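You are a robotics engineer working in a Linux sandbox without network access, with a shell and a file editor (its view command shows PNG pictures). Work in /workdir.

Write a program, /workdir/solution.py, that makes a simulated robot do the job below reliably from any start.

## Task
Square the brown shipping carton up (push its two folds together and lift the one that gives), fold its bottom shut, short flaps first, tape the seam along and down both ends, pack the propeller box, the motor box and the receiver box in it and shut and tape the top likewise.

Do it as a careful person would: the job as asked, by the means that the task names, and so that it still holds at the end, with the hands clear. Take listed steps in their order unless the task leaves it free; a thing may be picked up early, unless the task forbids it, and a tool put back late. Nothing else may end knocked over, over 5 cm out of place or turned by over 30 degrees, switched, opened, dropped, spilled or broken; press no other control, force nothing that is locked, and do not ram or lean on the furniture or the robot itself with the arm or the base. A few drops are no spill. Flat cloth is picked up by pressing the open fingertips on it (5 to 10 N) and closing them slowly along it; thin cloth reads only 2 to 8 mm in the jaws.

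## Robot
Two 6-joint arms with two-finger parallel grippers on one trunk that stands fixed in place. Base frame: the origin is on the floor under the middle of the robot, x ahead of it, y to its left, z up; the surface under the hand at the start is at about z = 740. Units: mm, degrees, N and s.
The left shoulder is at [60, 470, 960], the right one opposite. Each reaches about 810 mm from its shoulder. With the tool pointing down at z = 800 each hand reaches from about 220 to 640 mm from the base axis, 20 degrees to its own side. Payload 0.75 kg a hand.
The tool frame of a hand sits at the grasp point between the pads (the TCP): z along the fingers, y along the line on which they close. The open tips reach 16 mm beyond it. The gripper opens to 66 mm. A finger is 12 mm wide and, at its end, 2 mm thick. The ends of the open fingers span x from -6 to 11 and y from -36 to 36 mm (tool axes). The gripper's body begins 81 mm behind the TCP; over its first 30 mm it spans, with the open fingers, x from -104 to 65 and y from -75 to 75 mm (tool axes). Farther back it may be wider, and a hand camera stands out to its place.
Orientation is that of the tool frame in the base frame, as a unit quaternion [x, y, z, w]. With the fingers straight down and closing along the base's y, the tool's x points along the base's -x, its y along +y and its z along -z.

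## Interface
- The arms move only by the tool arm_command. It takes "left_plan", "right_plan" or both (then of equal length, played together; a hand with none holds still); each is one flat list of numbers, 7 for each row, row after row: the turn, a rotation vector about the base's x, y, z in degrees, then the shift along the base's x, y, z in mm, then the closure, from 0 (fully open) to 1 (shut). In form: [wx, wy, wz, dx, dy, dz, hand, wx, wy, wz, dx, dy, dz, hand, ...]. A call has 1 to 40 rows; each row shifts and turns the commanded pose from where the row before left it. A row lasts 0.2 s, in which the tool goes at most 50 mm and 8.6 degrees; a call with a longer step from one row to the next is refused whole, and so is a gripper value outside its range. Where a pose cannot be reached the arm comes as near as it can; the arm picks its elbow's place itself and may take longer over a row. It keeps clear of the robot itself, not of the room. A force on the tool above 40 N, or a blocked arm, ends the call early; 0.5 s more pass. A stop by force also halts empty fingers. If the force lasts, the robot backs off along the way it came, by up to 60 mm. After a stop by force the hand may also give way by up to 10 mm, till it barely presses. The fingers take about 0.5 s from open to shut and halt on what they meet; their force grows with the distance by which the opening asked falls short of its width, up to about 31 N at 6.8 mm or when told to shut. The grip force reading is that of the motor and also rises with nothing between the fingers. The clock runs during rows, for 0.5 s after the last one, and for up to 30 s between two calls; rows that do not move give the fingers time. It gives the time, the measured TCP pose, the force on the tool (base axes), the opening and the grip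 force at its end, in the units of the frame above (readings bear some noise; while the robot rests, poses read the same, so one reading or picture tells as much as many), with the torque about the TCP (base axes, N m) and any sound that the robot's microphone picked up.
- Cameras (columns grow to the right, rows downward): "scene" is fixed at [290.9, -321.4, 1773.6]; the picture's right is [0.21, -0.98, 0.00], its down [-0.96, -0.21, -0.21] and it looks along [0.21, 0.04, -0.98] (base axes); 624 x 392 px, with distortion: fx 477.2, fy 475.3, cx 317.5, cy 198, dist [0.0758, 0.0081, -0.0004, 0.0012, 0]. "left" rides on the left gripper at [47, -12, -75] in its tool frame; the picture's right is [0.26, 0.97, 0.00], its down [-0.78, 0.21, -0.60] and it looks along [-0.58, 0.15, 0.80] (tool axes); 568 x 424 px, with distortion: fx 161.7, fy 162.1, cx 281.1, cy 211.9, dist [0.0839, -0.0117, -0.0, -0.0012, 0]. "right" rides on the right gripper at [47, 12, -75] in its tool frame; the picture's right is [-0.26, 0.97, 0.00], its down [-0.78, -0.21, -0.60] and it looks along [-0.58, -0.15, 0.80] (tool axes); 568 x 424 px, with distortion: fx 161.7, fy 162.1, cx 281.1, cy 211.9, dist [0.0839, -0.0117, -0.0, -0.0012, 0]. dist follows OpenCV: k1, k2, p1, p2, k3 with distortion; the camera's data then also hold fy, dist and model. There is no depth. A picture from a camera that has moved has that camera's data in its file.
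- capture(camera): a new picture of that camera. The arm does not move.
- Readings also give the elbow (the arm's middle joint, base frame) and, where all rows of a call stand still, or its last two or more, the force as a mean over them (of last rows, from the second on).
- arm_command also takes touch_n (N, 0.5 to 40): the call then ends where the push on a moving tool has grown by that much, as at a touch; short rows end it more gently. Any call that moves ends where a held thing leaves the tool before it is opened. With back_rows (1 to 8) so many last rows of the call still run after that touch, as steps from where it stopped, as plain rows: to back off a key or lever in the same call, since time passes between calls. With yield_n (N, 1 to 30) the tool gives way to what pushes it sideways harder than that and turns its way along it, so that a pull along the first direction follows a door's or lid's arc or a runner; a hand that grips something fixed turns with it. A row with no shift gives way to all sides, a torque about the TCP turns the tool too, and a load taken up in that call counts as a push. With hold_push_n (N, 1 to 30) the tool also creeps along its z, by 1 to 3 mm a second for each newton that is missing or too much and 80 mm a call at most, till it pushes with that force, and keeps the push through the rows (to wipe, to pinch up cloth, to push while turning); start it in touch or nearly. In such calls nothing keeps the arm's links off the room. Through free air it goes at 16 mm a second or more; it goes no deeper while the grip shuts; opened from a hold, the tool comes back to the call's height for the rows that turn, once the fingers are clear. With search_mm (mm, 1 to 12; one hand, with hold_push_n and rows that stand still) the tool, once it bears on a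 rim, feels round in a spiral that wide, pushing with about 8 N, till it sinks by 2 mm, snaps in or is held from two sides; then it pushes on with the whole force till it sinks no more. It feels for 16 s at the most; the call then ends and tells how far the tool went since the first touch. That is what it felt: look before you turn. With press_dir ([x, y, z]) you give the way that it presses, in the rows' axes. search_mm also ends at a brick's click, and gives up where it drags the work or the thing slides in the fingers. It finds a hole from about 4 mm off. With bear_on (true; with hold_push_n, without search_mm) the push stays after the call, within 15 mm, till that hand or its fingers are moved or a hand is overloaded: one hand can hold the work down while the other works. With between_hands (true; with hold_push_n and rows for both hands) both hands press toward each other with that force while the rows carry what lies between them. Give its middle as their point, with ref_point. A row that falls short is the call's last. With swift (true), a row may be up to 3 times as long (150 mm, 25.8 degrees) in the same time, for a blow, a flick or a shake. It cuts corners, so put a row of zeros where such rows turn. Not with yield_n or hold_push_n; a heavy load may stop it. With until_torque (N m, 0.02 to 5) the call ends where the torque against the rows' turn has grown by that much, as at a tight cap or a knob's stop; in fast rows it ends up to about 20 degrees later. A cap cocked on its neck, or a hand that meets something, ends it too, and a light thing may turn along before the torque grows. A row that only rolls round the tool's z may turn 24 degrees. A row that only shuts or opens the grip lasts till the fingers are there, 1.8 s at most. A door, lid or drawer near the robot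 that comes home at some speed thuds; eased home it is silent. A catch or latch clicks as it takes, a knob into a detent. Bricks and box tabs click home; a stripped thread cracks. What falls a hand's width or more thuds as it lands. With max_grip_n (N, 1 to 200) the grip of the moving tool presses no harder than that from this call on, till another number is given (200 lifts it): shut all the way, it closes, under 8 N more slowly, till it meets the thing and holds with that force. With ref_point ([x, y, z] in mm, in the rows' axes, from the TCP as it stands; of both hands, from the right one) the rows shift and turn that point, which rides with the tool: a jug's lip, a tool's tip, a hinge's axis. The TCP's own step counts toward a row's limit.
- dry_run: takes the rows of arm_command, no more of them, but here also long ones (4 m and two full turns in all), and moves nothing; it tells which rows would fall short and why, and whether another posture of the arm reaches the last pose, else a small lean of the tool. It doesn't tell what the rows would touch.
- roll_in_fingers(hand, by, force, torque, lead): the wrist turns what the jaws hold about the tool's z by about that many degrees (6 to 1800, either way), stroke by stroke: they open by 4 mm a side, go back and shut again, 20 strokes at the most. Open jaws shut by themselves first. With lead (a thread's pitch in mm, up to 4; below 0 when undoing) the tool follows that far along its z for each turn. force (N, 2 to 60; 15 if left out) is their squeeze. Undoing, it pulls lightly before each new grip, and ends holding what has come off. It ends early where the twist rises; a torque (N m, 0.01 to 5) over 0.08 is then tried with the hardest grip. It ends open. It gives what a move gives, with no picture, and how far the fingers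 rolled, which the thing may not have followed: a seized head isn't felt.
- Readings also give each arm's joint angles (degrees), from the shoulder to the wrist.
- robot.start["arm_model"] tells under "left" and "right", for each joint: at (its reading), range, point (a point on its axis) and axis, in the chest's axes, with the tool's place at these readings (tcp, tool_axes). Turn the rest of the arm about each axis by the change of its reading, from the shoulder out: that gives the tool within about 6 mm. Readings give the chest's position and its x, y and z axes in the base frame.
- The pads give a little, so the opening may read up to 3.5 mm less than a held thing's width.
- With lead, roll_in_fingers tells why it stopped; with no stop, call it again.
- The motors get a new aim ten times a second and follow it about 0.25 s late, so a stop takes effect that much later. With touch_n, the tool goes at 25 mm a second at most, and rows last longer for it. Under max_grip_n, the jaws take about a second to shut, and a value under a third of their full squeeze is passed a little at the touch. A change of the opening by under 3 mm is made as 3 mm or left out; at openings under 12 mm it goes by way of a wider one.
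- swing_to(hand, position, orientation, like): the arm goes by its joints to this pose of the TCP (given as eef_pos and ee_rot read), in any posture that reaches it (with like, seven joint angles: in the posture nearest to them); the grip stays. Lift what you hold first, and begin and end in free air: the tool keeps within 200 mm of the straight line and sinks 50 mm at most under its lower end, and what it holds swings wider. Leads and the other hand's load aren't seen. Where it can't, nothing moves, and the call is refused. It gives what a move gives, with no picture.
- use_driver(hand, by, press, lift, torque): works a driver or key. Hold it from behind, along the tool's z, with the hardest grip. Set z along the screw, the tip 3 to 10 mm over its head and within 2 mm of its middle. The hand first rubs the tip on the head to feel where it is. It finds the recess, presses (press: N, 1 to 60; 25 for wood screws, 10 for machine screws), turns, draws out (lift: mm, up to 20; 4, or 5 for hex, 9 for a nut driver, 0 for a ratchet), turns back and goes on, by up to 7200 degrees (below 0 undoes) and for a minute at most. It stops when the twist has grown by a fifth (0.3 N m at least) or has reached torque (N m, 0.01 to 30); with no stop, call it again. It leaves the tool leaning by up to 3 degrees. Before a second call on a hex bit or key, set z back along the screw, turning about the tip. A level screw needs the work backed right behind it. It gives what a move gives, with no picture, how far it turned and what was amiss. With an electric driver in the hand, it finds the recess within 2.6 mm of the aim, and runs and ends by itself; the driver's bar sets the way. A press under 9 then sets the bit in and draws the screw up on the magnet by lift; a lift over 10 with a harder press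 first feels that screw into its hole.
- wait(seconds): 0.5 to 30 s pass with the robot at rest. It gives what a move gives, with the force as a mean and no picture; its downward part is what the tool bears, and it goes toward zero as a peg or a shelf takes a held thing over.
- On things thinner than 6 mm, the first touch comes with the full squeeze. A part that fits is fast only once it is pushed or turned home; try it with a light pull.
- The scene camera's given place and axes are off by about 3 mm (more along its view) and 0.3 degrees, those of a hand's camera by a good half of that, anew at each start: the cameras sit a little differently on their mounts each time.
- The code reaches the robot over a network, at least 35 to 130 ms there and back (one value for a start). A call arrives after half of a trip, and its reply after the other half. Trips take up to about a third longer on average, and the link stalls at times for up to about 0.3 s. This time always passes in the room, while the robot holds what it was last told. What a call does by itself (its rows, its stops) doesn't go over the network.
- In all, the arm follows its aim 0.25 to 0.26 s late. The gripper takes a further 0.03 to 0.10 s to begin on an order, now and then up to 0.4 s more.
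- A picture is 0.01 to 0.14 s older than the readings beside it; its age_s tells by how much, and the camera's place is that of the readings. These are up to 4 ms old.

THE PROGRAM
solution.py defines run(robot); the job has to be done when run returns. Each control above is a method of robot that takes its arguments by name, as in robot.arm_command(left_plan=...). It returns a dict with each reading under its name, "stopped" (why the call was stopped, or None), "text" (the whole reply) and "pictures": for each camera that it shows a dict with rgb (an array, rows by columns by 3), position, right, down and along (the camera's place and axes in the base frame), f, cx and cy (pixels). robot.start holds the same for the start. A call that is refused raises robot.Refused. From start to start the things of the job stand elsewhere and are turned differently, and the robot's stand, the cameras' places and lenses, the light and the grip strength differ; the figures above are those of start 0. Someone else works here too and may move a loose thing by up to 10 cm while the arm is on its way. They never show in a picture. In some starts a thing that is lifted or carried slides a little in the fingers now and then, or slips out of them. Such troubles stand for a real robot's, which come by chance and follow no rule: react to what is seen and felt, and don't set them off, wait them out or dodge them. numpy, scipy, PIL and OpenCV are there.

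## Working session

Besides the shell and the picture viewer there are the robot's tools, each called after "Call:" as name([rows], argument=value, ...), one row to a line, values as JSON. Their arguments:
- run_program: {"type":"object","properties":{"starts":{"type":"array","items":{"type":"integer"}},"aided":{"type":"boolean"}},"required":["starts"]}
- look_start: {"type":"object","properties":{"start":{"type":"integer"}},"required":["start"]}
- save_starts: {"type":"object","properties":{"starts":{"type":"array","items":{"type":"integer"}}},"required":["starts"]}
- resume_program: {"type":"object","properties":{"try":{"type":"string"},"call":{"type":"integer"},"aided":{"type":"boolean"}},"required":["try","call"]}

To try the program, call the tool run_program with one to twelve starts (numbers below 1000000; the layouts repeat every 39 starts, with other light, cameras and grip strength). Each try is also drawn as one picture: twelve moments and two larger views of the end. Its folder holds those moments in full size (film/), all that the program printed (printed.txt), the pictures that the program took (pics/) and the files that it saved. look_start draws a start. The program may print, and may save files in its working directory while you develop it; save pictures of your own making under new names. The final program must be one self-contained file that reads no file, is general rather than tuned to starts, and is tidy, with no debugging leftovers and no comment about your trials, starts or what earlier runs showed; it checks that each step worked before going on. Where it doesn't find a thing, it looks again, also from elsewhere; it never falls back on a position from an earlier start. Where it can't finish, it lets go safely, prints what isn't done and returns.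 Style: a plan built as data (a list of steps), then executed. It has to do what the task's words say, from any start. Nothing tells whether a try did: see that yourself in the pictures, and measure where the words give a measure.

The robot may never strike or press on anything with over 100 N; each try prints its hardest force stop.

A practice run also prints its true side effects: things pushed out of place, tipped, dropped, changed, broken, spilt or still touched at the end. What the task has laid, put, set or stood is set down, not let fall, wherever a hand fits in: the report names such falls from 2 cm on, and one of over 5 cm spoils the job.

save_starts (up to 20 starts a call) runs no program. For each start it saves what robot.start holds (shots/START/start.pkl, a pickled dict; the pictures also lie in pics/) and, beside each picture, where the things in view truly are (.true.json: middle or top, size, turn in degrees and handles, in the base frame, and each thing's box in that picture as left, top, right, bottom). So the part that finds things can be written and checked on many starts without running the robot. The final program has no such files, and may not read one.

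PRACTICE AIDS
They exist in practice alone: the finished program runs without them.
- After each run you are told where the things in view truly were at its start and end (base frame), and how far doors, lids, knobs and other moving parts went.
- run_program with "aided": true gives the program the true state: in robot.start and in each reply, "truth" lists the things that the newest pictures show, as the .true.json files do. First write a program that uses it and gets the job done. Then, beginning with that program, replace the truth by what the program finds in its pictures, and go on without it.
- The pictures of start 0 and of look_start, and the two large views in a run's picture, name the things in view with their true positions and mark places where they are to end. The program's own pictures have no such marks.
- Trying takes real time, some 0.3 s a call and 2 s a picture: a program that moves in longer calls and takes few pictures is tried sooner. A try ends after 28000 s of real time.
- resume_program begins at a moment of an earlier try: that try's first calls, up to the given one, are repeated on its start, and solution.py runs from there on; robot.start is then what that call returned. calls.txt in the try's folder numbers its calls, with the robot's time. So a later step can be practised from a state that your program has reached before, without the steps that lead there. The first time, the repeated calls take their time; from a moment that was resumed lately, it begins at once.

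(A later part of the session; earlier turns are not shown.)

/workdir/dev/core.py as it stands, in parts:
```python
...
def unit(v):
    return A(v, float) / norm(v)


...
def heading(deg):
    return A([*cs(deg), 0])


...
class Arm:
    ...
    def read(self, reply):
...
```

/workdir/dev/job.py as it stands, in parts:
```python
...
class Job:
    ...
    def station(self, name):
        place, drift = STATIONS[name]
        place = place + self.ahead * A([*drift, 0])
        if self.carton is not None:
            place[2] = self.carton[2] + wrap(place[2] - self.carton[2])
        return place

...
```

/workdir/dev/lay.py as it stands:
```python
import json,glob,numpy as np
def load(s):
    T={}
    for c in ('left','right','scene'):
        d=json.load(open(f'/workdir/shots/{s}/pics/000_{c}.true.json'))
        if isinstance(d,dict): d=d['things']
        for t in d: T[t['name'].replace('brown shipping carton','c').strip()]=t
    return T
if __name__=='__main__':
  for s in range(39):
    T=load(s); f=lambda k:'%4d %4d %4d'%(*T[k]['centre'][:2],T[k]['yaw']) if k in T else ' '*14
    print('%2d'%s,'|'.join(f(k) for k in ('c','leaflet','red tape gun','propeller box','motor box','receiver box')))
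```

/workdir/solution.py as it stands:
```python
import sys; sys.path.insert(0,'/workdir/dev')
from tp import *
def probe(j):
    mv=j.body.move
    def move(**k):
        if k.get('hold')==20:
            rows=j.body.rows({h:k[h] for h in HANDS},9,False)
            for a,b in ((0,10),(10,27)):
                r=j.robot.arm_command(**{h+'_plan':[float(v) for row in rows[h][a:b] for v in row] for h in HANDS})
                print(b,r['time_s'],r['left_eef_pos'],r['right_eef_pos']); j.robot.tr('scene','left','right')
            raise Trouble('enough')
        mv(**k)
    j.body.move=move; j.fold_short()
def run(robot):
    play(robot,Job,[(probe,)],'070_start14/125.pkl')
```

```bash
cd /workdir; sed -n 400,780p dev/job.py
```

```text
    def clear_table(self):
        for name in sorted(self.boxes, key=lambda name: norm(at(self.boxes[name], 960) - SHOULDER["left"])):
            self.park(name)
        self.withdraw("left")

    def pack(self, name):
        body, (grip, way) = self.body, PACKING[name]
        self.pick(name, [grip])
        yaw = self.carton[2]
        way = [box_grip(at(self.carton, TABLE) + turn(Z * yaw) @ step, yaw + 90, BOXES[name].size, *grip) for step in way]
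        self.travel(left=way[0], within=4)
        body.go(left=way[1], speed=16, within=2)
        body.move(left=way[2:], speed=5)
        if norm(body["left"].p - way[-1][0]) > 10:
            raise Trouble(f"the {name} does not go down into the carton")
        self.release(name)
        body.move(left=way[0], speed=20)
        self.robot.tr('left'); print('   ', self.robot.truth.get(name))  #D

    # ------------------------------------------------------------ squaring up

    def place_blank(self):
        """Drag the flat carton to where both hands reach it."""
        body, goal = self.body, self.station("flat")
        for _ in range(4):
            if apart(self.see_blank(), goal) < 14:
                return
            places, solids = np.linspace(self.flat, goal, 5), self.obstacles()
            ways = [[pressing(at(place, TABLE + 12) + turn(Z * place[2]) @ [100, 25, 0], place[2] + swing, lean) for place in places]
                    for lean in (10, 0, 20, 30) for swing in (90, 110, 130, 70, 50)]
            way = max(ways, key=lambda way: min(20, *(room("right", p, R, solids) for p, R, _ in way)))
            p, R, grip = way[0]
            self.travel(right=(p + 60 * Z, R, grip))
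            body.go(right=(p + 10 * Z,), speed=18, within=4)
            body.move(right=[(p,), (p, None, None, -18 * Z)], speed=5)
            body.move(right=way[1:], speed=14)
            body.move(right=[body.shift("right", 0, None, NO_PUSH), body.shift("right", 60 * Z)], speed=20)
            self.flat = goal
            self.withdraw("right")
        raise Trouble("the flat carton does not follow the fingers")

    def opening_grips(self, x, y, yaw, rise, lift, angle, back_bend, front_bend, pull):
        axes = carton_axes(yaw, rise)
        u, n, h = axes.T
        k, s = cs(angle)
        across = SHORT * (k * u + s * h)
        origin = at(A([x + self.ahead / 2, y, 0]) - across / 2, TABLE + lift + (HINGE_LONG + FLAP) * cs(rise)[1])
        hinge = origin - HINGE_LONG * n
        front = flap_grip(hinge + self.FRONT_AT * u + 2 * h, axes, -1, front_bend, self.FRONT_FAN, self.REACH)
        back = flap_grip(hinge + (self.BACK_AT - SHORT) * u + across + 5 * h, axes, 1, back_bend, self.BACK_FAN, self.REACH)
        force = pull * (k * h - s * u)
        return (*front, None, -force), (*back, None, force)

    def catch_flap(self):
        body = self.body
        flat = self.see_blank()
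        origin, axes = at(flat, TABLE), carton_axes(flat[2])
        u, n, _ = axes.T
        spot, hold, _ = reaching("left", origin + 125 * u + 15 * n + 12 * Z)
        hinge = origin + self.BACK_AT * u - HINGE_LONG * n + 11 * Z
        R = flap_grip(hinge, axes, 1, 62, self.BACK_FAN, 0)[1]
        near_tip = TIP * R[:, 2] + SPAN / 2 * R[:, 1]
        start = at(hinge - (FLAP + 7) * n - near_tip, TABLE + lowest(R))
        body.go(left=(spot + 90 * Z, hold, 0), right=(start + 110 * Z, R, 0), by_joints=True, within=9)
        body.go(left=(spot + 10 * Z,), right=(start + 10 * Z,), within=4)
        body.move(left=[(spot,), (spot, None, None, -15 * Z)], right=[(start,), (start, None, None, -3 * Z)], speed=6)
        start[2] = body["right"].p[2]
        body.move(left=(None, None, None, -15 * Z - 2 * n),
                  right=[(start + 2 * Z, None, None, NO_PUSH), (start + 8 * n + 3.5 * Z,), (start + 10 * n + 5 * Z, None, None, 3 * n)], speed=4)
        self.robot.tr('right')
        for bend, depth in ((10, 6), (25, 8), (40, 10), (55, 12), (66, 14)):
            k, s = cs(bend)
            edge = hinge + FLAP * (s * Z - k * n)
            push = 2.5 * (k * n - s * Z) + min(4, bend / 7) * (k * Z + s * n)
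            body.move(left=(None, None, None, -15 * Z - (push @ n) * n), right=(edge + depth * R[:, 2] - near_tip, None, None, push), speed=9)
            self.robot.tr('right')
        p, R = flap_grip(hinge, axes, 1, 62, self.BACK_FAN, self.REACH)
        body.move(right=(p, R, 1), speed=9, hold=2)
        self.robot.tr('right', 'scene')
        if body["right"].width < 1.5:
            raise Trouble("the flap slipped off the finger")

    def pull_open(self):
        body = self.body
        back_off = level(SHOULDER["left"] - body["left"].p)
        body.move(left=[body.shift("left", 0, None, NO_PUSH), body.shift("left", 30 * Z + 30 * back_off),
                        body.shift("left", 150 * Z + 130 * back_off)], right=body.shift("right", 0, None, NO_PUSH))
        (p, R, *_), back = self.opening_grips(345, -85, -88, 45, 2, 2, 42, 0, 0)
        body.go(left=(p - 150 * R[:, 2], R, 0.45), by_joints=True, within=9)
        body.go(right=back, speed=20)
        body.go(left=(p - 55 * R[:, 2], R, 0.45))
        body.go(left=(p,), speed=12)
        body.move(left=(None, None, 1), hold=3)
        self.robot.tr('left')
        stages = [self.opening_grips(*stage) for stage in (
            (338, -82, -92, 50, 10, 10, 35, 0, 1), (335, -80, -97, 55, 16, 20, 30, 0, 2), (335, -80, -105, 64, 20, 33, 27, 3, 3),
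            (335, -80, -112, 72, 20, 45, 25, 5, 3), (340, -75, -121, 82, 20, 58, 22, 8, 3), (350, -70, -131, 90, 18, 75, 20, 10, 3),
            (360, -65, -142, 90, 18, 92, 20, 12, 3), (365, -60, -148, 90, 18, 104, 20, 12, 3), (370, -55, -140, 90, 16, 88, 20, 6, 1),
            (375, -50, -131, 90, 12, 74, 20, 2, 0), (375, -50, -131, 90, 1, 74, 20, 2, 0))]
        for part in (stages[:8], stages[8:]):
            body.move(left=[front for front, _ in part], right=[back for _, back in part], speed=12)
            self.robot.tr()
        body.move(left=(None, None, 0.5), right=(None, None, 0.5), hold=3)
        body.move(**{hand: body.shift(hand, -45 * body[hand].R[:, 2]) for hand in HANDS}, speed=15)
        body.go(**AWAY, by_joints=True, within=99)
        self.robot.tr()

    def see_carton(self, guess, spread=(20, 20, 8, 10, 8, 8, 8, 8)):
        fit = match(lambda values: standing(values, self.upright), guess, spread, [(self.eyes.look(), 0, 0)], windows=(20, 14, 10, 6, 4, 3, 2))
        print('   carton', fit.values, round(fit.share, 2)); match.share = fit.share
        self.carton = fit.values
        return fit.values

    def fold_grips(self, middle, diagonal, angle, depth, width, push):
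        k, s = cs(angle)
        across = A([LONG + SHORT * k, SHORT * s])
        e, bisector = heading(diagonal), heading(diagonal - bearing(across) + angle / 2)
        grips = {}
        for hand, side in SIDE.items():
            R = leaning(side * bisector, 65, np.cross(side * bisector, Z))
            tips = at(middle, TABLE + FLAP + HINGE_LONG) - side * (e * norm(across) / 2 - depth * bisector)
            grips[hand] = tips - TIP * R[:, 2], R, 1 - width / SPAN, side * push * e
        return grips

    def push_folds(self, guess=(375, -50, -131, 66, 0, 0, -23, 0)):
        body, end, goal = self.body, self.station("short flaps") + 36 * Z, 131
        self.see_carton(guess + self.ahead / 2 * np.eye(8)[0])
        for attempt in range(4):
            x, y, yaw, rest = self.carton[:4]
            if rest > 88:
                break
            k, s = cs(rest)
            start = A([x, y, yaw + bearing([LONG + SHORT * k, SHORT * s])])
            width = 24 + (rest - 63) * 0.6
            if attempt == 0:
                body.go(**self.fold_grips(start, start[2], rest, -45, width, 0), by_joints=True, within=5)
            body.go(**self.fold_grips(start, start[2], rest, -8, width, 0), speed=15, within=3)
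            stages = []
            for share in np.linspace(0, 1, 6):
                angle = rest + share * (goal - rest)
                k, s = cs(angle)
                force = min(550, 16 * (angle - rest)) * math.hypot(LONG + SHORT * k, SHORT * s) / (LONG * SHORT * s)
                k, s = cs(angle / 2)
                reach, place = width / 2 / cs(rest / 2)[1] + share, start + share * (end - start)
                stages.append(self.fold_grips(place, place[2], angle, reach * k - 8, 2 * reach * s, force))
            body.move(**{hand: [stage[hand] for stage in stages] for hand in HANDS}, speed=8)
            self.robot.tr()
            body.move(**self.fold_grips(end, end[2], 88, -10, 48, 0), speed=10)
            body.go(**self.fold_grips(end, end[2], 88, -45, 48, 0), speed=20, within=99)
            self.robot.tr()
            goal += (90 - self.see_carton(A([*end[:2], end[2] - 35, 88, *self.carton[4:]]))[3]) / 0.9
        body.go(**AWAY, by_joints=True, within=99)

    def fold_short(self, goal=160):
        body = self.body
        x, y, yaw, _, *flaps = self.carton
        middle = A([x, y, TABLE + HINGE_LONG + (0 if self.upright else FLAP)])
        ways = {}
        for hand, side in SIDE.items():
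            inward = side * heading(yaw)
            hinge = middle - inward * LONG / 2 + HINGE_SHORT * Z + 3 * heading(yaw + 90)
            ways[hand] = []
            for bend, reach, lean in ((-12, 70, 25), (0, 70, 25), (15, 70, 25), (30, 69, 25), (45, 67, 25), (65, 64, 25), (85, 60, 25),
                                      (105, 57, 23), (130, 55, 15), (goal, 55, 2)):
                k, s = cs(bend)
                normal = s * Z - k * inward
                R = leaning(inward, lean, heading(yaw - 90))
                tip = hinge + reach * (k * Z + s * inward) + (BOARD + 1 + 5.5 * abs(R[:, 0] @ normal)) * normal
                tip += side * np.interp(bend, (0, 30, 65, 105), (-4, 6, 6, 0)) * heading(yaw + 90) * (not self.upright)
                push = np.clip(bend / 35, 0, 1) * 240 / reach * (-normal - 0.6 * max(k, 0) * Z)
                ways[hand].append((tip - R @ [3.5, 0, TIP], R, 0, push))
        self.travel(**{hand: (way[0][0] + 32 * Z, way[0][1], way[0][2]) for hand, way in ways.items()})
        body.go(**{hand: way[0] for hand, way in ways.items()}, speed=20)
        body.move(**{hand: way[1:] for hand, way in ways.items()}, speed=9, hold=20)
        self.robot.tr()
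        body.move(**{hand: [way[8][:3] + (way[8][3] / 2,), way[7][:3] + (NO_PUSH,), way[6][:3], (way[6][0] + 75 * Z,)] for hand, way in ways.items()}, speed=14)
        self.carton[[5, 7]] = 90
        self.withdraw(*HANDS)
        self.robot.tr()
        self.see_carton(self.carton)

    def slide(self, station):
        """Take the open carton along the table by its back flap."""
        body = self.body
        height, bend = TABLE + 2 * HINGE_LONG + (0 if self.upright else FLAP), -self.carton[6]

        def grip(place, fan, reach=72):
            x, y, yaw = place
            hinge = A([x, y, height]) + (SHORT + BOARD) / 2 * heading(yaw + 90)
            return flap_grip(hinge, carton_axes(yaw, 90), 1, bend, fan, reach)

        goal = self.station(station)
        places = np.linspace(self.carton[:3], goal, 5)
        fan = max(range(0, 50, 5), key=lambda fan: min(25, *(ease("right", *grip(place, fan)) for place in places)) - fan / 20)
        print('   fan', fan)
        self.travel(right=(*grip(places[0], fan, 112), 0))
        body.go(right=grip(places[0], fan), speed=15)
        body.move(right=(None, None, 1), hold=3)
        if body["right"].width < 1.5:
            raise Trouble("the fingers missed the flap")
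        body.move(right=[grip(place, fan) for place in places[1:]], speed=16)
        self.robot.tr()
        body.move(right=(None, None, 0.3), hold=2)
        body.move(right=grip(goal, fan, 112), speed=20)
        self.carton[:3] = goal
        self.withdraw("right")
        self.see_carton(self.carton)
        self.robot.tr()

    def fold_long(self):
        body = self.body
        x, y, yaw, _, front, _, back, _ = self.carton
        rim_middle = A([x, y, TABLE + 2 * HINGE_LONG + (0 if self.upright else FLAP)])
        self.top, across = rim_middle + BOARD * Z, heading(yaw + 90)

        def on_flap(inward, bend, reach):
            k, s = cs(bend)
            normal = s * Z - k * inward
            return rim_middle + 42 * heading(yaw) - inward * SHORT / 2 + reach * (k * Z + s * inward) + BOARD * normal, normal

        def left(bend, reach, force):
            spot, normal = on_flap(across, bend, reach)
            R = leaning(across, 42 + max(bend, 0) / 9, heading(yaw + 180))
            return spot + 16 * heading(yaw) + 6.5 * abs(R[:, 0] @ normal) * normal - R @ [3.5, 0, TIP], R, 0, -force * normal

        def right(bend, reach, force):
            spot, normal = on_flap(-across, bend, reach)
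            R = leaning(-across, 42 - bend / 4, -across)
            return spot - R @ [3.5, 35, TIP], R, 0, -force * normal

        brace = left(0, -14, 0)
        start = right(back - 14, 66, 0)
        self.travel(left=(brace[0] - 40 * across, *brace[1:3]), right=(start[0] + 25 * across, *start[1:3]))
        body.go(left=(brace[0] - 6 * across,), right=start, speed=20)
        body.move(left=brace, right=right(back - 3, 66, 0), speed=5)
        steps = ((back + 15, 66, 2.5), (back + 30, 66, 4.5), (35, 64, 5.5), (55, 62, 6), (75, 59, 6.5), (90, 57, 7))
        for part in (steps[:3], steps[3:]):
            body.move(left=[left(0, -14, force * cs(bend)[0]) for bend, _, force in part], right=[right(*step) for step in part], speed=9)
            self.robot.tr()
        hook = right(90, 57, 10)
        body.move(left=[(brace[0] - 22 * across,), left(front - 14, 70, 0)], right=hook, speed=14)
        steps = ((front, 70, 0), (15, 70, 2.5), (30, 70, 5), (45, 72, 5.5), (58, 80, 5), (70, 89, 4.5), (81, 95, 4.5), (90, 97, 5))
        for part in (steps[:3], steps[3:5], steps[5:]):
            body.move(left=[left(*step) for step in part],
                      right=[(*hook[:3], hook[3] - force * cs(bend)[0] * across) for bend, _, force in part], speed=9)
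            self.robot.tr()
            if type(self.robot.r).__name__ != 'Fake' and norm(body['left'].p - body['left'].goal[0]) > 22: raise Trouble('jam')
        body.move(left=(None, None, None, -13 * Z), right=(None, None, None, NO_PUSH))
        body.move(right=body.shift("right", 80 * Z + 40 * across), speed=20)
        self.carton[4:] = 90
        self.withdraw("right")
        self.top[:2] = self.see_carton(self.carton, (8, 8, 3, 2, 0, 0, 0, 0))[:2]
        self.robot.tr('scene', 'left')

    def take_gun(self):
        body, arm = self.body, self.body["right"]
        for _ in range(4):
            place = self.gun
            over = easy_gun_way(place)[0]
            self.travel(right=(*over, 0), within=5)
            if apart(place, self.see_gun("right")) < 20 and norm(arm.p - over[0]) < 20:
                break
        self.gun_way = way = easy_gun_way(self.gun)
        body.go(right=way[0], speed=12)
        body.go(right=way[1], speed=12)
        body.move(right=(None, None, 1), hold=4)
        if not 17 < arm.width < 30:
            raise Trouble("the fingers missed the gun's handle")
        arm.weight, arm.point = (-GUN_TOOL.T @ GUN_GRIP, 6 * Z), GUN_TOOL.T @ (ROLLER - GUN_GRIP)
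        self.loads["right"], self.slip = [placed(GUN, -GUN_TOOL.T @ GUN_GRIP, GUN_TOOL.T)], np.zeros(6)
        body.move(right=way[2:], speed=9)
        self.feel_gun()

    def feel_gun(self):
        """See how the gun sits in the fingers. Returns where its roller is."""
        arm, view = self.body["right"], self.eyes.look("right")

        def pose(slip):
            axes = arm.R @ (turn(slip[3:]) @ GUN_TOOL).T
            return arm.p - axes @ (GUN_GRIP + slip[:3]), axes

        slip, share = match_gun(view, pose, self.slip, A([8, 1.5, 6, 4, 10, 5.0]), (40, 25, 12, 6, 3, 2))
        if share > 0.15:
            self.slip = slip
        p, axes = pose(self.slip)
        self.robot.gun(p, axes, slip, share)
        return p + axes @ ROLLER

    def roller_at(self, along, up, pitch, forward_push=0, upward_push=0):
        travel = heading(self.carton[2])
        roller = self.top + along * travel + up * Z + self.drift * np.cross(Z, travel)
        pose = gun_pose(roller, travel, pitch, GUN_GRIP + self.slip[:3], turn(self.slip[3:]) @ GUN_TOOL)
        return *pose, None, forward_push * travel + upward_push * Z

    def roll(self, way):
        """Lead the roller along a way, keeping it on the seam. Returns what was heard."""
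        heard = []
        for step in way:
            self.body.move(right=self.roller_at(*step), speed=8)
            heard.append(self.body.heard)
            self.drift -= 0.6 * (self.feel_gun() - self.top) @ heading(self.carton[2] + 90)
        return heard

    def tape(self):
        body, self.drift = self.body, 0
        across = heading(self.carton[2] + 90)
        p, R, *_ = self.roller_at(-160, -60, 88)
        self.travel(right=(p + 130 * across + 40 * Z, R))
        body.go(right=(p,), speed=20, within=3)
        self.feel_gun()
        body.go(right=self.roller_at(-146, -60, 88), speed=8)
        self.roll(START_WALL)
        aside = -66 * heading(self.carton[2] + 90) - 30 * heading(self.carton[2])
        body.move(left=[body.shift("left", *step) for step in (
            (0, None, NO_PUSH), (18 * Z,), (18 * Z + aside,), (aside,), (aside, None, -14 * Z))], speed=14)
        self.roll(SEAM + END_WALL)
        for step in CUT:
            if "snap" in self.roll([step])[0]:
                break
        p, R, *_ = self.roller_at(160, 50, 50)
        body.move(right=[self.roller_at(160, -45, 55), (p, R), (p + 130 * across + 20 * Z,)], speed=14)
        self.robot.tr()
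        body.move(left=[body.shift("left", 0, None, NO_PUSH), body.shift("left", 60 * Z + aside / 2)], speed=20)

    def return_gun(self):
        body, arm = self.body, self.body["right"]
        way = self.gun_way
        self.travel(right=way[-1])
        body.move(right=way[-2:0:-1], speed=9)
        arm.weight, arm.point, self.loads["right"] = (NO_PUSH, NO_PUSH), NO_PUSH, []
        body.move(right=(None, None, 0.2), hold=3)
        body.move(right=way[0], speed=15)
        self.withdraw("right")
        print('   ', self.robot.tr().get('red tape gun'))

    def turn_over(self):
        body = self.body
        place = self.see_carton(self.carton, (8, 8, 3, 2, 0, 0, 0, 0))[:3]
        station, end = self.station("turning"), self.station("packing")
        self.travel(**wall_grips(place, 856, 0, gap=40))
        body.go(**wall_grips(place, 856, 0, gap=6), speed=12)
        body.move(**together([wall_grips(place, 856, 0), wall_grips(place, 856, 0, 10)]), speed=3, hold=1)
        self.robot.tr()
        body.move(**together([wall_grips(place, 885, 0, 10), wall_grips(station, 930, 0, 10)]), speed=14)
        self.robot.tr()
        body.move(**together([wall_grips(station, 930, roll, 10) for roll in range(15, 181, 15)]), speed=16)
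        self.robot.tr()
        body.move(**together([wall_grips(end, 840, 180, 10), wall_grips(end, 813, 180, 10)]), speed=10)
        self.robot.tr()
        body.move(**together([wall_grips(end, 813, 180), wall_grips(end, 822, 180, gap=40)]), speed=10)
        self.upright, self.carton = True, A([*end, 180 - self.carton[3], 0, 0, 0, 0])
        self.withdraw(*HANDS)
        self.see_carton(self.carton)
        self.robot.tr()

    def spread_flaps(self, goal=62):
        body = self.body
        x, y, yaw = self.carton[:3]
        stages = []
        for bend, reach, lean in ((-20, 68, 28), (-4, 68, 26), (13, 68, 24), (30, 66, 20), (45, 64, 16), (goal, 62, 14)):
            k, s = cs(bend)
            stages.append({})
            for hand, side in SIDE.items():
                outward = -side * heading(yaw + 90)
                normal, R = s * Z - k * outward, leaning(-outward, lean, np.cross(outward, Z))
                tip = A([x, y, TABLE + 2 * HINGE_LONG + BOARD]) + SHORT / 2 * outward + reach * (k * Z + s * outward)
                push = -np.clip(bend / 30, 0, 1) * 330 / reach * normal
                stages[-1][hand] = tip + 6 * abs(R[:, 0] @ normal) * normal - R @ [3.5, 0, TIP], R, 0, push
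        self.travel(**{hand: (p + 45 * Z, R, 0) for hand, (p, R, *_) in stages[0].items()})
        body.go(**stages[0], speed=15)
        body.move(**together(stages[1:]), speed=9, hold=3)
        self.robot.tr()
        body.move(**{hand: [stages[3][hand][:3] + (NO_PUSH,), stages[1][hand], (stages[1][hand][0] + 45 * Z,)] for hand in HANDS}, speed=14)
        self.carton[[4, 6]] = -goal / 2
        self.withdraw(*HANDS)
        self.see_carton(self.carton)
        self.robot.tr()
```

```bash
cd /workdir; cat dev/rig.py; cat dev/tp.py; cat /tmp/sol_full.py; cat /tmp/f.py; cat /tmp/all.sh; cat dev/L
```

```text
"""dev harness: logging, truth, resume, fake robot"""
import sys, os, pickle, traceback, time; sys.path.insert(0,'/workdir/dev')
import core
from core import *
import lib
np.set_printoptions(precision=1, suppress=True, linewidth=170)
def log(self,reply,plans):
    out=f"[{self.robot.n} {reply['time_s']:.0f}s] {(reply['stopped'] or '')[:60]}{self.heard}{[(k[:22],v) for k,v in reply.items() if 'reach' in k or 'short' in k] or ''}"
    for h in plans:
        a=self[h]; i=lambda v:' '.join('%.0f'%x for x in v)
        out+=f" {h[0].upper()} p[{i(a.p)}] e[{i(a.p-a.goal[0])}] r[{i(rotvec(a.R@a.goal[1].T))}] F[{i(a.force)}] w{a.width:.0f}"
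    print(out.replace('-0 ','0 ').replace('-0]','0]'))
Body.log=log
class Count:
    def __init__(s,robot,n=0): s.r=robot; s.n=n; s.start=robot.start; s.Refused=robot.Refused; s.truth={}; s.note(s.start)
    def note(s,r):
        for t in r.get('truth',[]) or []: s.truth[t['name'].replace('brown shipping carton','c').strip()]=t
    def __getattr__(s,k):
        if k.startswith('__'): raise AttributeError(k)
        def f(**kw):
            s.n+=1; r=getattr(s.r,k)(**kw); s.note(r); return r
        return f
    def __reduce__(s): return (int,(s.n,))
    def tr(s,*cams):
        if isinstance(s.r,Fake): return s.truth
        s.truth={}
        for c in cams or ('scene',): s.capture(camera=c)
        c=s.truth.get('c',{}); sh=lambda k:''.join(w[0] for w in k.split()).upper().replace('F','f',1) if k.startswith('front') else ''.join(w[0] for w in k.split()).upper()
        an={k[2:]:t['now'] for k,t in s.truth.items() if 'now' in t}
        print('    truth',*[c[k] for k in ('centre','yaw','tilt') if k in c],' '.join(f'{sh(k)}={v:.0f}' for k,v in sorted(an.items(),key=lambda kv:kv[0].split()[1:]+[kv[0]]) if abs(v)>1.5))
        g=s.truth.get('red tape gun'); job=getattr(Count,'job',None)
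        if g and job and g['centre'][2]>790:
            import mo,job as J; a=job.body['right']; c,G=mo.guntruth(g,a.R@J.GUN_TOOL.T); ro=c+G@J.ROLLER; loc=''
            if hasattr(job,'top'): t=heading(job.carton[2]); loc=A([t,np.cross(Z,t),Z])@(ro-job.top)
            print('    roller',ro.round(),loc,'psi %.0f'%math.degrees(math.atan2(-G[2,0],G[2,1])),'cant %.0f'%math.degrees(G[2,2]),'tcp',(G.T@(a.p-c)).round(),'slip',rotvec(G.T@a.R@J.GUN_TOOL.T).round())
        for k in s.truth:
            if not k.startswith('c') and k not in ('red tape gun','leaflet','motor box','propeller box','receiver box'): print('    ',s.truth[k])
        return s.truth
    def gun(s,p,axes,slip,share):
        import mo,job as J; job=Count.job; t=heading(job.carton[2]); B=A([t,np.cross(Z,t),Z]); top=getattr(job,'top',Z); out='      ro %s slip %s %.2f'%((B@(p+axes@J.ROLLER-top)).round(),slip.round(),share)
        g=s.truth.pop('red tape gun',None); c=s.truth.get('c')
        if g and c and not isinstance(s.r,Fake):
            cc,G=mo.guntruth(g,axes); t=heading(c['yaw']); B=A([t,np.cross(Z,t),Z]); top=at(A(c['centre'])+86.75*B[1],top[2])
            out+=' true %s psi %.0f cant %.0f'%((B@(cc+G@J.ROLLER-top)).round(),math.degrees(math.atan2(-G[2,0],G[2,1])),math.degrees(G[2,2]))
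        print(out.replace('. ',' ').replace('.]',']'))
class Fake:
    Refused=ValueError
    def __init__(s,start):
        s.start=pickle.load(open(f'/workdir/shots/{start}/start.pkl','rb')); s.t=0
        import lay; s.start['truth']=list(lay.load(start).values())
        s.q={h:Arm(h,s.start).q for h in HANDS}; s.cmd={h:forward(h,s.q[h]-SAG) for h in HANDS}; s.w={h:66 for h in HANDS}; s.clear=None
        s.HP={h:{} for h in HANDS}
    def pts(s,h):
        w=int(s.w[h]/11+.5)*11
        if w not in s.HP[h]: s.HP[h][w]=lib.handpts(h,w)
        p,R=forward(h,s.q[h]); P=s.HP[h][w]; return p+P@R.T,P[:,2]<-12
    def fat(s):
        names=[f.name for f in traceback.extract_stack()]; return s.boxw() if 'pick' in names or 'park' in names or 'pack' in names else 23. if {'take_gun','tape','return_gun'}&set(names) else 0
    def boxw(s):
        import eye; f=sys._getframe()
        while 'name' not in f.f_locals or f.f_locals['name'] not in eye.BOXES: f=f.f_back
        return eye.BOXES[f.f_locals['name']].size[1]-2.
    def reply(s):
        r={'stopped':None,'time_s':s.t,'pictures':s.start['pictures']}
        for h in HANDS:
            p,R=forward(h,s.q[h]); j=s.q[h]*([-1,1,1,-1,1,-1] if h=='left' else 1)
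            r.update({h+'_eef_pos':p,h+'_ee_rot':Rotation.from_matrix(R).as_quat(),h+'_width':max(s.w[h],3. if not s.fat() else s.fat()),h+'_wrist_force':[0,0,0],h+'_joint angles':np.insert(j,2,0)})
        return r
    def arm_command(s,**kw):
        pl={h:A(kw[h+'_plan']).reshape(-1,7) for h in HANDS if h+'_plan' in kw}; m=[999]*4; q6={h:999 for h in pl}
        for i in range(len(next(iter(pl.values())))):
            for h,P in pl.items():
                r=P[i]; assert norm(r[:3])<8.6 and norm(r[3:6])<50,r
                p,R=s.cmd[h]; s.cmd[h]=(p+r[3:6],turn(r[:3])@R); q=inverse(h,*s.cmd[h],s.q[h]); assert q is not None
                q=q+SAG; d=q-s.q[h]; s.q[h]=s.q[h]+np.sign(d)*np.maximum(abs(d)-FRICTION,0); s.w[h]=66*(1-r[6]); q6[h]=min(q6[h],abs(q[4]))
            (a,ua),(b,ub)=s.pts('left'),s.pts('right'); both=np.vstack([a[ua],b[ub]])
            c=[lib.gap(a,b),np.maximum(both[:,0]-172,both[:,2]-835).min(),both[:,2].min()-740,999 if s.clear is None else lib.gap(both,s.clear)]
            m=np.minimum(m,c); s.t+=.2
        s.t+=.6
        print('        hh %.0f plat %.0f tab %.0f thing %.0f'%tuple(m),*[f'{h[0]}{s.q[h].round().astype(int)} q6>{q6[h]:.0f}' for h in pl])
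        return s.reply()
    def capture(s,camera): return s.reply()
    def wait(s,seconds): s.t+=seconds; return s.reply()
def play(robot,Job,steps,state=None):
    """steps: list of (name, args...)"""
    if not isinstance(robot,Fake): sys.stdout=open('log.txt','w',buffering=1)
    if state:
        job=pickle.load(open('/workdir/runs/'+state,'rb')); rb=Count(robot,job.robot); job.robot=job.body.robot=job.eyes.robot=rb
    else: rb=Count(robot); job=Job(rb)
    Count.job=job
    for st in steps:
        st=st if isinstance(st,tuple) else (st,); name=st[0] if isinstance(st[0],str) else st[0].__name__
        print('==',name,*st[1:])
        try: getattr(job,st[0])(*st[1:]) if isinstance(st[0],str) else st[0](job,*st[1:])
        except Exception: print(traceback.format_exc()[-700:]); break
        if not isinstance(robot,Fake): pickle.dump(job,open(f'{rb.n}.pkl','wb')); print('   saved',rb.n)
    return job
def draw(view,solids,error=np.zeros(6),found=None,sc=2):
    import eye
    im=cv2.resize(np.clip(view.rgb,0,255).astype(np.uint8)[:,:,::-1],None,fx=sc,fy=sc,interpolation=cv2.INTER_CUBIC)
    i,w,r=eye.rim(solids,4); P=np.einsum('ni,nij->nj',w,solids[i]); o=view.place+error[:3]
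    ok=(eye.entry(solids,o,P-o)>0.995)&((P-o)@view.axes[:,2]>.4*norm(P-o,axis=1))
    for u in view.pixels(P[ok],error): cv2.circle(im,tuple(int(x) for x in (u+.5)*sc),0,(255,0,0),1)
    if found is not None:
        for u in found[1]: cv2.circle(im,tuple(int(x) for x in (u+.5)*sc),2,(0,0,255),-1)
    return im
def things(path):
    import json
    d=json.load(open(path)); d=d['things'] if isinstance(d,dict) else d
    return {t['name'].replace('brown shipping carton','c').strip():t for t in d}
from rig import *; from job import *
import mo
def gp(j,s,h,psi,fs=0,fz=0):
    t=heading(j.carton[2]); return (*gun_pose(j.top+s*t+h*Z,t,psi,*getattr(j,'held',())),None,fs*t+fz*Z)
def true_gun(j):
    g=j.robot.tr('scene','right').get('red tape gun'); a=j.body['right']
    if type(j.robot.r).__name__=='Fake': return
    c,G=mo.guntruth(g,a.R@GUN_TOOL.T); j.held=G.T@(a.p-c),G.T@a.R
def approach(j):
    j.travel(right=gp(j,-120,70,40)); true_gun(j)
    j.travel(right=gp(j,-158,-50,70),within=4); true_gun(j)
def roll(j,*pts,speed=8,cams=('scene',)):
    j.body.move(right=[gp(j,*p) for p in pts],speed=speed); j.robot.tr(*cams)
def aside(j):
    b=j.body; n=heading(j.carton[2]+90); u=heading(j.carton[2])
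    b.move(left=[b.shift('left',0,None,-4*Z),b.shift('left',-62*n-30*u,None,-4*Z),b.shift('left',-62*n-30*u,None,-13*Z)],speed=12); j.robot.tr()
def peek(j,hand,spot,out):
    """look at a spot from the side out"""
    rng=np.random.default_rng(1); place,axes=j.eyes.mounts[hand]; best=(-9,)
    other=HANDS[hand=='left']; sol=np.concatenate([j.obstacles(),limb(other,j.body[other].q,j.loads[other])])
    for _ in range(3000):
        d=unit(out+rng.normal(size=3)*.55); 
        if d@out<.4: continue
        R=Rotation.random(random_state=rng).as_matrix()
        if R@axes[:,2]@-d<.75: continue
        p=spot+d*rng.uniform(120,220)-R@place
        if ease(hand,p,R)<12: continue
        w=min(distance(skin(limb(hand,inverse(hand,p,R),[]),30),sol),35)+10*(d@out)
        if w>best[0]: best=w,p,R
    print('   peek',best[0]); j.travel(**{hand:best[1:]},within=99); j.robot.tr(hand)
def lift(j):
    j.body.move(left=[j.body.shift('left',0,None,NO_PUSH),j.body.shift('left',60*Z-30*heading(j.carton[2]+90))],speed=20); j.robot.tr()
def away(j,h): j.travel(**{h:AWAY[h]},within=99)
def ends(j,*sides):
    u=heading(j.carton[2])
    for s in sides: h=HANDS[s<0]; peek(j,h,j.top+s*125*u-35*Z,s*u); away(j,h)
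def gt(j,*cams):
    T=j.robot.truth; j.robot.truth={}
    for c in cams or ('right',): j.robot.capture(camera=c)
    g=j.robot.truth.get('red tape gun'); a=j.body['right']
    if not g or type(j.robot.r).__name__=='Fake': return
    c=A(g['centre']); hd=A(g['handles'][0]); 
    c,G=mo.guntruth(g,turn(Z*g['yaw'])); z=G.T@a.R[:,2]
    print('    gun',c,g['yaw'],'tilt',g.get('tilt'),'nose %.0f'%math.degrees(G[2,0]),'tcp',(G.T@(a.p-c)).round(),'lam %.0f'%math.degrees(math.atan2(z[0],-z[2])),'yax',(G.T@a.R[:,1]*57).round())
def hop(j,by=-66,s=0,f=14):
    b=j.body; n=heading(j.carton[2]+90); u=heading(j.carton[2]); d=by*n+s*u
    b.move(left=[b.shift('left',0,None,NO_PUSH),b.shift('left',18*Z),b.shift('left',18*Z+d),b.shift('left',d),b.shift('left',d,None,-f*Z)],speed=14); j.robot.tr()
R_=lambda *p,**k:(roll,*p)
def quiet_gun(j,cam='right'):
    j.robot.truth={}; j.robot.capture(camera=cam); g=j.robot.truth.get('red tape gun'); a=j.body['right']
    if type(j.robot.r).__name__=='Fake': return A([0,0,0])
    c,G=mo.guntruth(g,a.R@j.held[1].T); j.held=G.T@(a.p-c),G.T@a.R
    t=heading(j.carton[2]); B=A([t,np.cross(Z,t),Z]); loc=B@(c+G@ROLLER-j.top); cc=j.robot.truth.get('c',{})
    print('      ro',loc.round(),'psi %.0f cant %.0f yaw %.0f'%(math.degrees(math.atan2(-G[2,0],G[2,1])),math.degrees(G[2,2]),math.degrees(G[:,2]@t)),'tcp',j.held[0].round(),rotvec(j.held[1]@GUN_TOOL.T).round(),cc.get('centre'),cc.get('yaw'))
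    return loc
def lay(j,*segs):
    n=heading(j.carton[2]+90); j.bias=getattr(j,'bias',0)
    for seg in segs:
        pts=[gp(j,*p) for p in (seg if isinstance(seg,list) else [seg])]
        j.body.move(right=[(p[0]+j.bias*n,*p[1:]) for p in pts],speed=8)
        j.bias-=0.6*quiet_gun(j)[1]; 
def along(j,ds):
    b=j.body; d=ds*heading(j.carton[2])
    b.move(left=[b.shift('left',0,None,-7*Z),b.shift('left',d),b.shift('left',d,None,-14*Z)],speed=10); j.robot.tr()

def seetop(j):
    j.see_carton(j.carton,(8,8,3,2,0,0,0,0)); j.top[:2]=j.carton[:2]; print('    true',j.robot.truth.get('c inside top') or [ (k,v) for k,v in j.robot.truth.items() if 'inside' in k])
def approach(j):
    j.held=GUN_GRIP,GUN_TOOL
    j.travel(right=gp(j,-162,-55,88),within=3); quiet_gun(j)
    j.body.go(right=gp(j,-150,-60,88)); quiet_gun(j)

def pack(j,name,side,lean=10):
    j.robot.tr(); b=j.robot.truth[name]; j.pick(at(b['centre'],740),b['yaw'],b['size'],lean); j.stow(b['size'],side); print(j.robot.tr('left','scene').get(name))
def collect(j):
    j.body.go(**AWAY,by_joints=True,within=99)
    first=j.eyes.look(); print(find_blank(first),find_blank.info)
    j.calibrate()
    j.body.go(**OVERVIEW,by_joints=True,within=99)
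    V={c:j.eyes.look(c) for c in ('left','right')}; q={h:j.body[h].q for h in HANDS}
    j.body.go(**AWAY,by_joints=True,within=99)
    V['scene']=j.eyes.look(); V['left2']=j.eyes.look('left'); V['right2']=j.eyes.look('right')
    pickle.dump((V,q,j.robot.truth),open('views.pk','wb'))
import sys; sys.path.insert(0,'/workdir/dev')
from tp import *
S,T="short flaps","seam"
steps=['calibrate','survey','clear_table','place_blank','catch_flap','pull_open','push_folds','fold_short',('slide',T),'fold_long','take_gun','tape','return_gun',(away,'left'),
 'turn_over','spread_flaps',('pack','receiver box'),('pack','propeller box'),('pack','motor box'),(away,'left'),('slide',S),'fold_short',('slide',T),'fold_long','take_gun','tape','return_gun',(away,'left')]
def run(robot):
    play(robot,Job,steps)
"""offline run on a layout with perfect sight: f.py start [ahead]"""
import sys; sys.path.insert(0,'/workdir'); sys.path.insert(0,'/workdir/dev')
from rig import *; from job import *
import solution, lay, job, eye
n=int(sys.argv[1]); T=lay.load(n); F=Fake(n); V=View(F.start['pictures']['scene'])
pl=lambda k:A([*T[k]['centre'][:2],T[k]['yaw']],float)
def blank_(s):
    if s.flat is None: s.flat=pl('c') if 'c' in T else find_blank(V)
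    return s.flat
Job.see_blank=blank_
def sb(s,name,*v): return s.boxes.setdefault(name,pl(name))
Job.see_box=sb
def sg(s,*v):
    if s.gun is None: s.gun=pl('red tape gun') if 'red tape gun' in T else A([460,-560,10.])
    return s.gun
Job.see_gun=sg
def sc(s,g,*a,**k): s.carton=A(g,float); return s.carton
Job.see_carton=sc
Eyes.calibrate=lambda *a:None
match.share=1
job.match_gun=lambda v,p,x,*a:(x,1)
job.table_edges=lambda v:eye.table_edges(V)
play(F,Job,solution.steps[:int(sys.argv[2])] if sys.argv[2:] else solution.steps)
echo ${S:-$(seq 0 38)} | tr " " "\n" | xargs -P2 -I{} sh -c "python3 /tmp/f.py {} $1 > /tmp/f{}.txt 2>&1"
for s in ${S:-$(seq 0 38)}; do awk -v s=$s '/^==/{st=$2} /hh /{ if($2<hh||!n){hh=$2;hs=st}; if($4<pl||!n){pl=$4;ps=st}; n++} /Trouble|Error/{e=$0; es=st} /^\[/{t=$2} END{print s, "hh",hh,hs,"plat",pl,ps,t,es,e}' /tmp/f$s.txt; done | cut -c1-170
#!/bin/bash
# print the newest log
d=$(ls -d /workdir/runs/* | tail -1); echo $d; cut -c1-${W:-170} $d/log.txt | ${@:-cat}; tail -5 $d/printed.txt
```

```bash
cd /workdir; ls runs | tail -14; for r in runs/070_start31 runs/070_start12 runs/070_start14 runs/069_start9; do echo $r; awk '/== place_blank/{f=1} /== catch_flap/{f=0} f' $r/log.txt | cut -c1-150 | head -14; done
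```

```text
069_start23
069_start31
069_start9
070_start0
070_start12
070_start14
070_start19
070_start30
070_start31
071_start14
072_start14
073_start14
074_start14
075_start14
runs/070_start31
== place_blank
   blank [417.2 -45.3 -86.9] [416.0, -46.0, 742.0] -87.0
   route right 1
[62 99s]  R p[445 -147 827] e[-1 -2 -3] r[0 1 0] F[-7 -6 1] w66
[63 100s]  R p[445 -147 778] e[-1 -1 -2] r[0 0 0] F[1 2 4] w66
[64 102s]  R p[446 -146 773] e[0 0 4] r[0 0 0] F[3 0 32] w66
[65 103s] stopped in row 3 (right hand): the force on the tool passed  R p[449 -141 774] e[0 0 0] r[0 0 0] F[7 6 1] w66
Traceback (most recent call last):
  File "/workdir/dev/rig.py", line 94, in play
    try: getattr(job,st[0])(*st[1:]) if isinstance(st[0],str) else st[0](job,*st[1:])
         ~~~~~~~~~~~~~~~~~~^^^^^^^^^
  File "/workdir/dev/job.py", line 435, in place_blank
    body.move(right=way[1:], speed=14)
    ~~~~~~~~~^^^^^^^^^^^^^^^^^^^^^^^^^
runs/070_start12
== place_blank
   blank [ 294.6 -168.9  -79.4] [294.0, -168.0, 742.0] -80.0
   route right 1
[65 108s]  R p[331 -262 828] e[2 0 -3] r[0 0 -1] F[1 2 3] w66
[66 110s]  R p[329 -262 780] e[-1 -1 -1] r[0 0 0] F[1 2 3] w66
[67 111s]  R p[330 -261 772] e[0 0 1] r[0 0 0] F[1 1 24] w66
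[68 113s] stopped in row 5 (right hand): the force on the tool passed  R p[350 -235 772] e[0 0 0] r[0 0 0] F[6 6 -2] w66
Traceback (most recent call last):
  File "/workdir/dev/rig.py", line 94, in play
    try: getattr(job,st[0])(*st[1:]) if isinstance(st[0],str) else st[0](job,*st[1:])
         ~~~~~~~~~~~~~~~~~~^^^^^^^^^
  File "/workdir/dev/job.py", line 435, in place_blank
    body.move(right=way[1:], speed=14)
    ~~~~~~~~~^^^^^^^^^^^^^^^^^^^^^^^^^
runs/070_start14
== place_blank
   blank [ 404.4 -215.7 -105.3] [409.0, -213.0, 742.0] -105.0
   route right 1
[62 111s]  R p[395 -313 828] e[-1 1 -3] r[0 0 0] F[-4 -4 2] w66
[63 112s]  R p[394 -313 779] e[-1 1 -2] r[0 0 0] F[2 3 4] w66
[64 114s]  R p[395 -314 771] e[0 0 0] r[0 0 0] F[1 0 25] w66
[65 119s]  R p[468 -82 771] e[17 -21 0] r[0 0 -4] F[-9 -19 29] w65
[66 121s]  R p[450 -63 821] e[-2 -2 -10] r[-1 1 0] F[0 0 -6] w66
   route right 1
[67 125s]  R p[239 -440 1053] e[-1 0 3] r[0 -1 0] F[4 1 3] w66
   blank [440.4  23.4 -91.2] [409.0, -213.0, 742.0] -105.0
   route right 1
[69 130s]  R p[460 -81 822] e[-1 -2 -8] r[0 1 0] F[-9 -9 2] w66
[70 131s]  R p[462 -81 778] e[1 -2 -2] r[0 0 0] F[4 2 4] w66
runs/069_start9
== place_blank
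   blank [ 385.9 -103.2  -90.1] [385.0, -105.0, 742.0] -90.0
   route right 1
[63 101s]  R p[404 -202 826] e[-5 3 -3] r[0 0 0] F[-6 -5 3] w66
[64 103s]  R p[410 -208 778] e[1 -3 -1] r[0 0 0] F[1 1 3] w66
[65 104s]  R p[411 -207 771] e[2 -2 1] r[0 0 -1] F[2 2 30] w66
[66 106s] stopped in row 3 (right hand): the force on the tool passed  R p[417 -200 771] e[0 0 0] r[0 0 0] F[5 6 0] w66
[67 107s]  R p[421 -201 837] e[5 -1 5] r[0 0 -1] F[0 1 -6] w66
   route right 1
[68 110s]  R p[243 -442 1061] e[3 -2 11] r[0 -1 0] F[4 1 3] w66
   blank [393.3 -95.7 -90.4] [385.0, -105.0, 742.0] -90.0
   route right 1
[70 114s]  R p[411 -199 828] e[-4 -1 -1] r[0 0 0] F[-6 -4 2] w66
[71 115s]  R p[411 -201 779] e[-4 -4 -1] r[0 0 0] F[0 0 2] w66
```

```bash
cd /workdir; cp dev/job.py dev/job_075.py; python3 - <<'E'
s=open('dev/job.py').read()
def rep(a,b):
    global s
    assert s.count(a)==1,(a,s.count(a)); s=s.replace(a,b)
rep('''            body.move(right=[(p,), (p, None, None, -18 * Z)], speed=5)
            body.move(right=way[1:], speed=14)
''','''            body.move(right=[(p,), (p, None, None, -10 * Z)], speed=5)
            rise, push = (body["right"].p[2] - p[2]) * Z, 4 * unit(way[-1][0] - p) - 10 * Z
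            body.move(right=[(p + rise, R, None, push) for p, R, _ in way], speed=14)
''')
rep('''self.station("short flaps") + 36 * Z, 131''','''self.station("short flaps") + 36 * Z, 133''')
rep("if rest > 88:","if rest > 89.5:")
rep("goal += (90 - self.see_carton","goal += (91.5 - self.see_carton")
rep('''((-12, 70, 25), (0, 70, 25), (15, 70, 25), (30, 69, 25), (45, 67, 25), (65, 64, 25), (85, 60, 25),''',
    '''((-12, 74, 25), (0, 74, 25), (15, 74, 25), (30, 73, 25), (45, 71, 25), (65, 66, 25), (85, 61, 25),''')
rep('''                tip += side * np.interp(bend, (0, 30, 65, 105), (-4, 6, 6, 0)) * heading(yaw + 90) * (not self.upright)
''','')
rep('''        body.move(**{hand: way[1:] for hand, way in ways.items()}, speed=9, hold=20)
''','''        for i in range(1, 6):
            body.move(**{hand: way[i] for hand, way in ways.items()}, speed=7)
        body.move(**{hand: way[6:] for hand, way in ways.items()}, speed=9, hold=20)
''')
open('dev/job.py','w').write(s)
E
cp /tmp/sol_full.py solution.py; python3 /tmp/f.py 9 | tail -3; python3 dev/lay.py | cut -c1-150
```

```text
   route left 1
        hh 412 plat 165 tab 188 thing 999 l[-12 -41 127   2  84 -12] q6>62
[358 696s]  L p[240 440 1050] e[0 0 0] r[0 0 0] F[0 0 0] w66
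 0  500 -244  -83|              |              | 535  101 -159| 435  -39   26| 573  -38   43
 1               | 768 -207  -92| 469 -577  -13| 562    2  134| 302  178   98| 421  115  -75
 2  258 -121  -90| 692 -157  -99|              | 397  203 -120| 384   37  -34| 506  179   78
 3  435 -105  -90|              | 454 -546   10| 366  231  173| 383  107  136| 547  195   80
 4  358 -122  -87|              |              | 416  124  -74| 606   73  113| 527  243   96
 5  362 -232  -94| 635 -267  -91| 430 -654   -4| 382    4 -169| 323  141  172| 560   62  -45
 6               |              |              | 485  119   67| 343  237   54| 508  262  -89
 7  358  -87  -90|              |              | 438  136  -81| 307  244 -111| 588  163  159
 8  373 -100  -83|              | 442 -481   -2| 433  250   83| 303  112 -103| 563  161   32
 9  385 -105  -90| 764 -190  -90| 404 -546   10| 475  112  -89| 356  182  141| 572  143  165
10  385 -105  -90|              |              | 390  145  -94| 300  200   53| 486  185 -112
11  385 -155  -90|              |              | 352  101 -176| 560   49  -13| 532  158  -23
12  294 -168  -80| 688 -273  -94| 448 -584   -2| 337  178 -175| 315   19  -15| 489   26  166
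13               |              |              | 380   19  176| 617   86  -80| 528  121  110
14               | 714 -290  -90| 354 -646   10| 340   45  -94| 250   88  174| 457  116  125
15               |              |              | 469  169  -21| 322  -17   43| 492    5  -28
16  445 -147  -95|              |              | 420   72   91| 560  254  120| 617   50   80
17  466 -110  -71|              |              | 450   97   18| 419  249 -151| 604  183  -37
18  421 -167 -111|              |              | 399  107   74| 306  102   93| 524   64 -119
19  388 -232  -64| 742 -264  -86|              | 390  180  -94| 323  -34   45| 631   69 -146
20  369   26  -88| 751 -116  -73|              | 461  244   28| 336  242   80| 619  235 -159
21               |              | 442 -565    8| 563   48  -73| 343   32   65| 571  180 -161
22  336  -79 -102|              | 475 -531  -15| 423  168   67| 226  160 -127| 558  172  -63
23  435 -155  -90|              | 454 -596   10| 389   32 -167| 342  157   57| 540   30 -108
24  400 -160  -94|              |              | 335   30    0| 320  174   79| 479  129  -58
25  496  -22  -94|              |              | 405  236 -135| 308   76 -116| 609  184  -19
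26  459  -86  -75|              |              | 460  173  167| 307  135  -66| 650  148    3
27               |              |              | 384  261  -29| 317  114   51| 652  129   80
28  292 -133  -76|              |              | 397  110  -96| 302  191   69| 511   20  180
29  435 -155  -90|              |              | 376  180    4| 456   53   74| 642   71  -21
30  434 -237 -124|              |              | 404   62  -57| 296   14  -94| 587   74   39
31  416  -46  -87|              |              | 431  207 -108| 327  258   94| 642  177  137
32               |              |              | 370  -14  135| 412  165  -30| 542  161  -66
33  388 -110  -74|              |              | 333  144 -135| 518  236  153| 558   74  175
34               | 756 -202  -95| 557 -583   34| 536   84   -4| 310   94  -62| 563  183  -37
35  327 -186  -90| 710 -172  -89|              | 414  185   87| 315   72   92| 497   21  102
36               |              |              | 655  156  -73| 520   51   27| 526  170  171
37  412 -127  -75|              |              | 481  236  -87| 380  141  101| 542   84   57
38               |              |              | 473  -43   79| 351   70  -85| 576  -28  -62
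```

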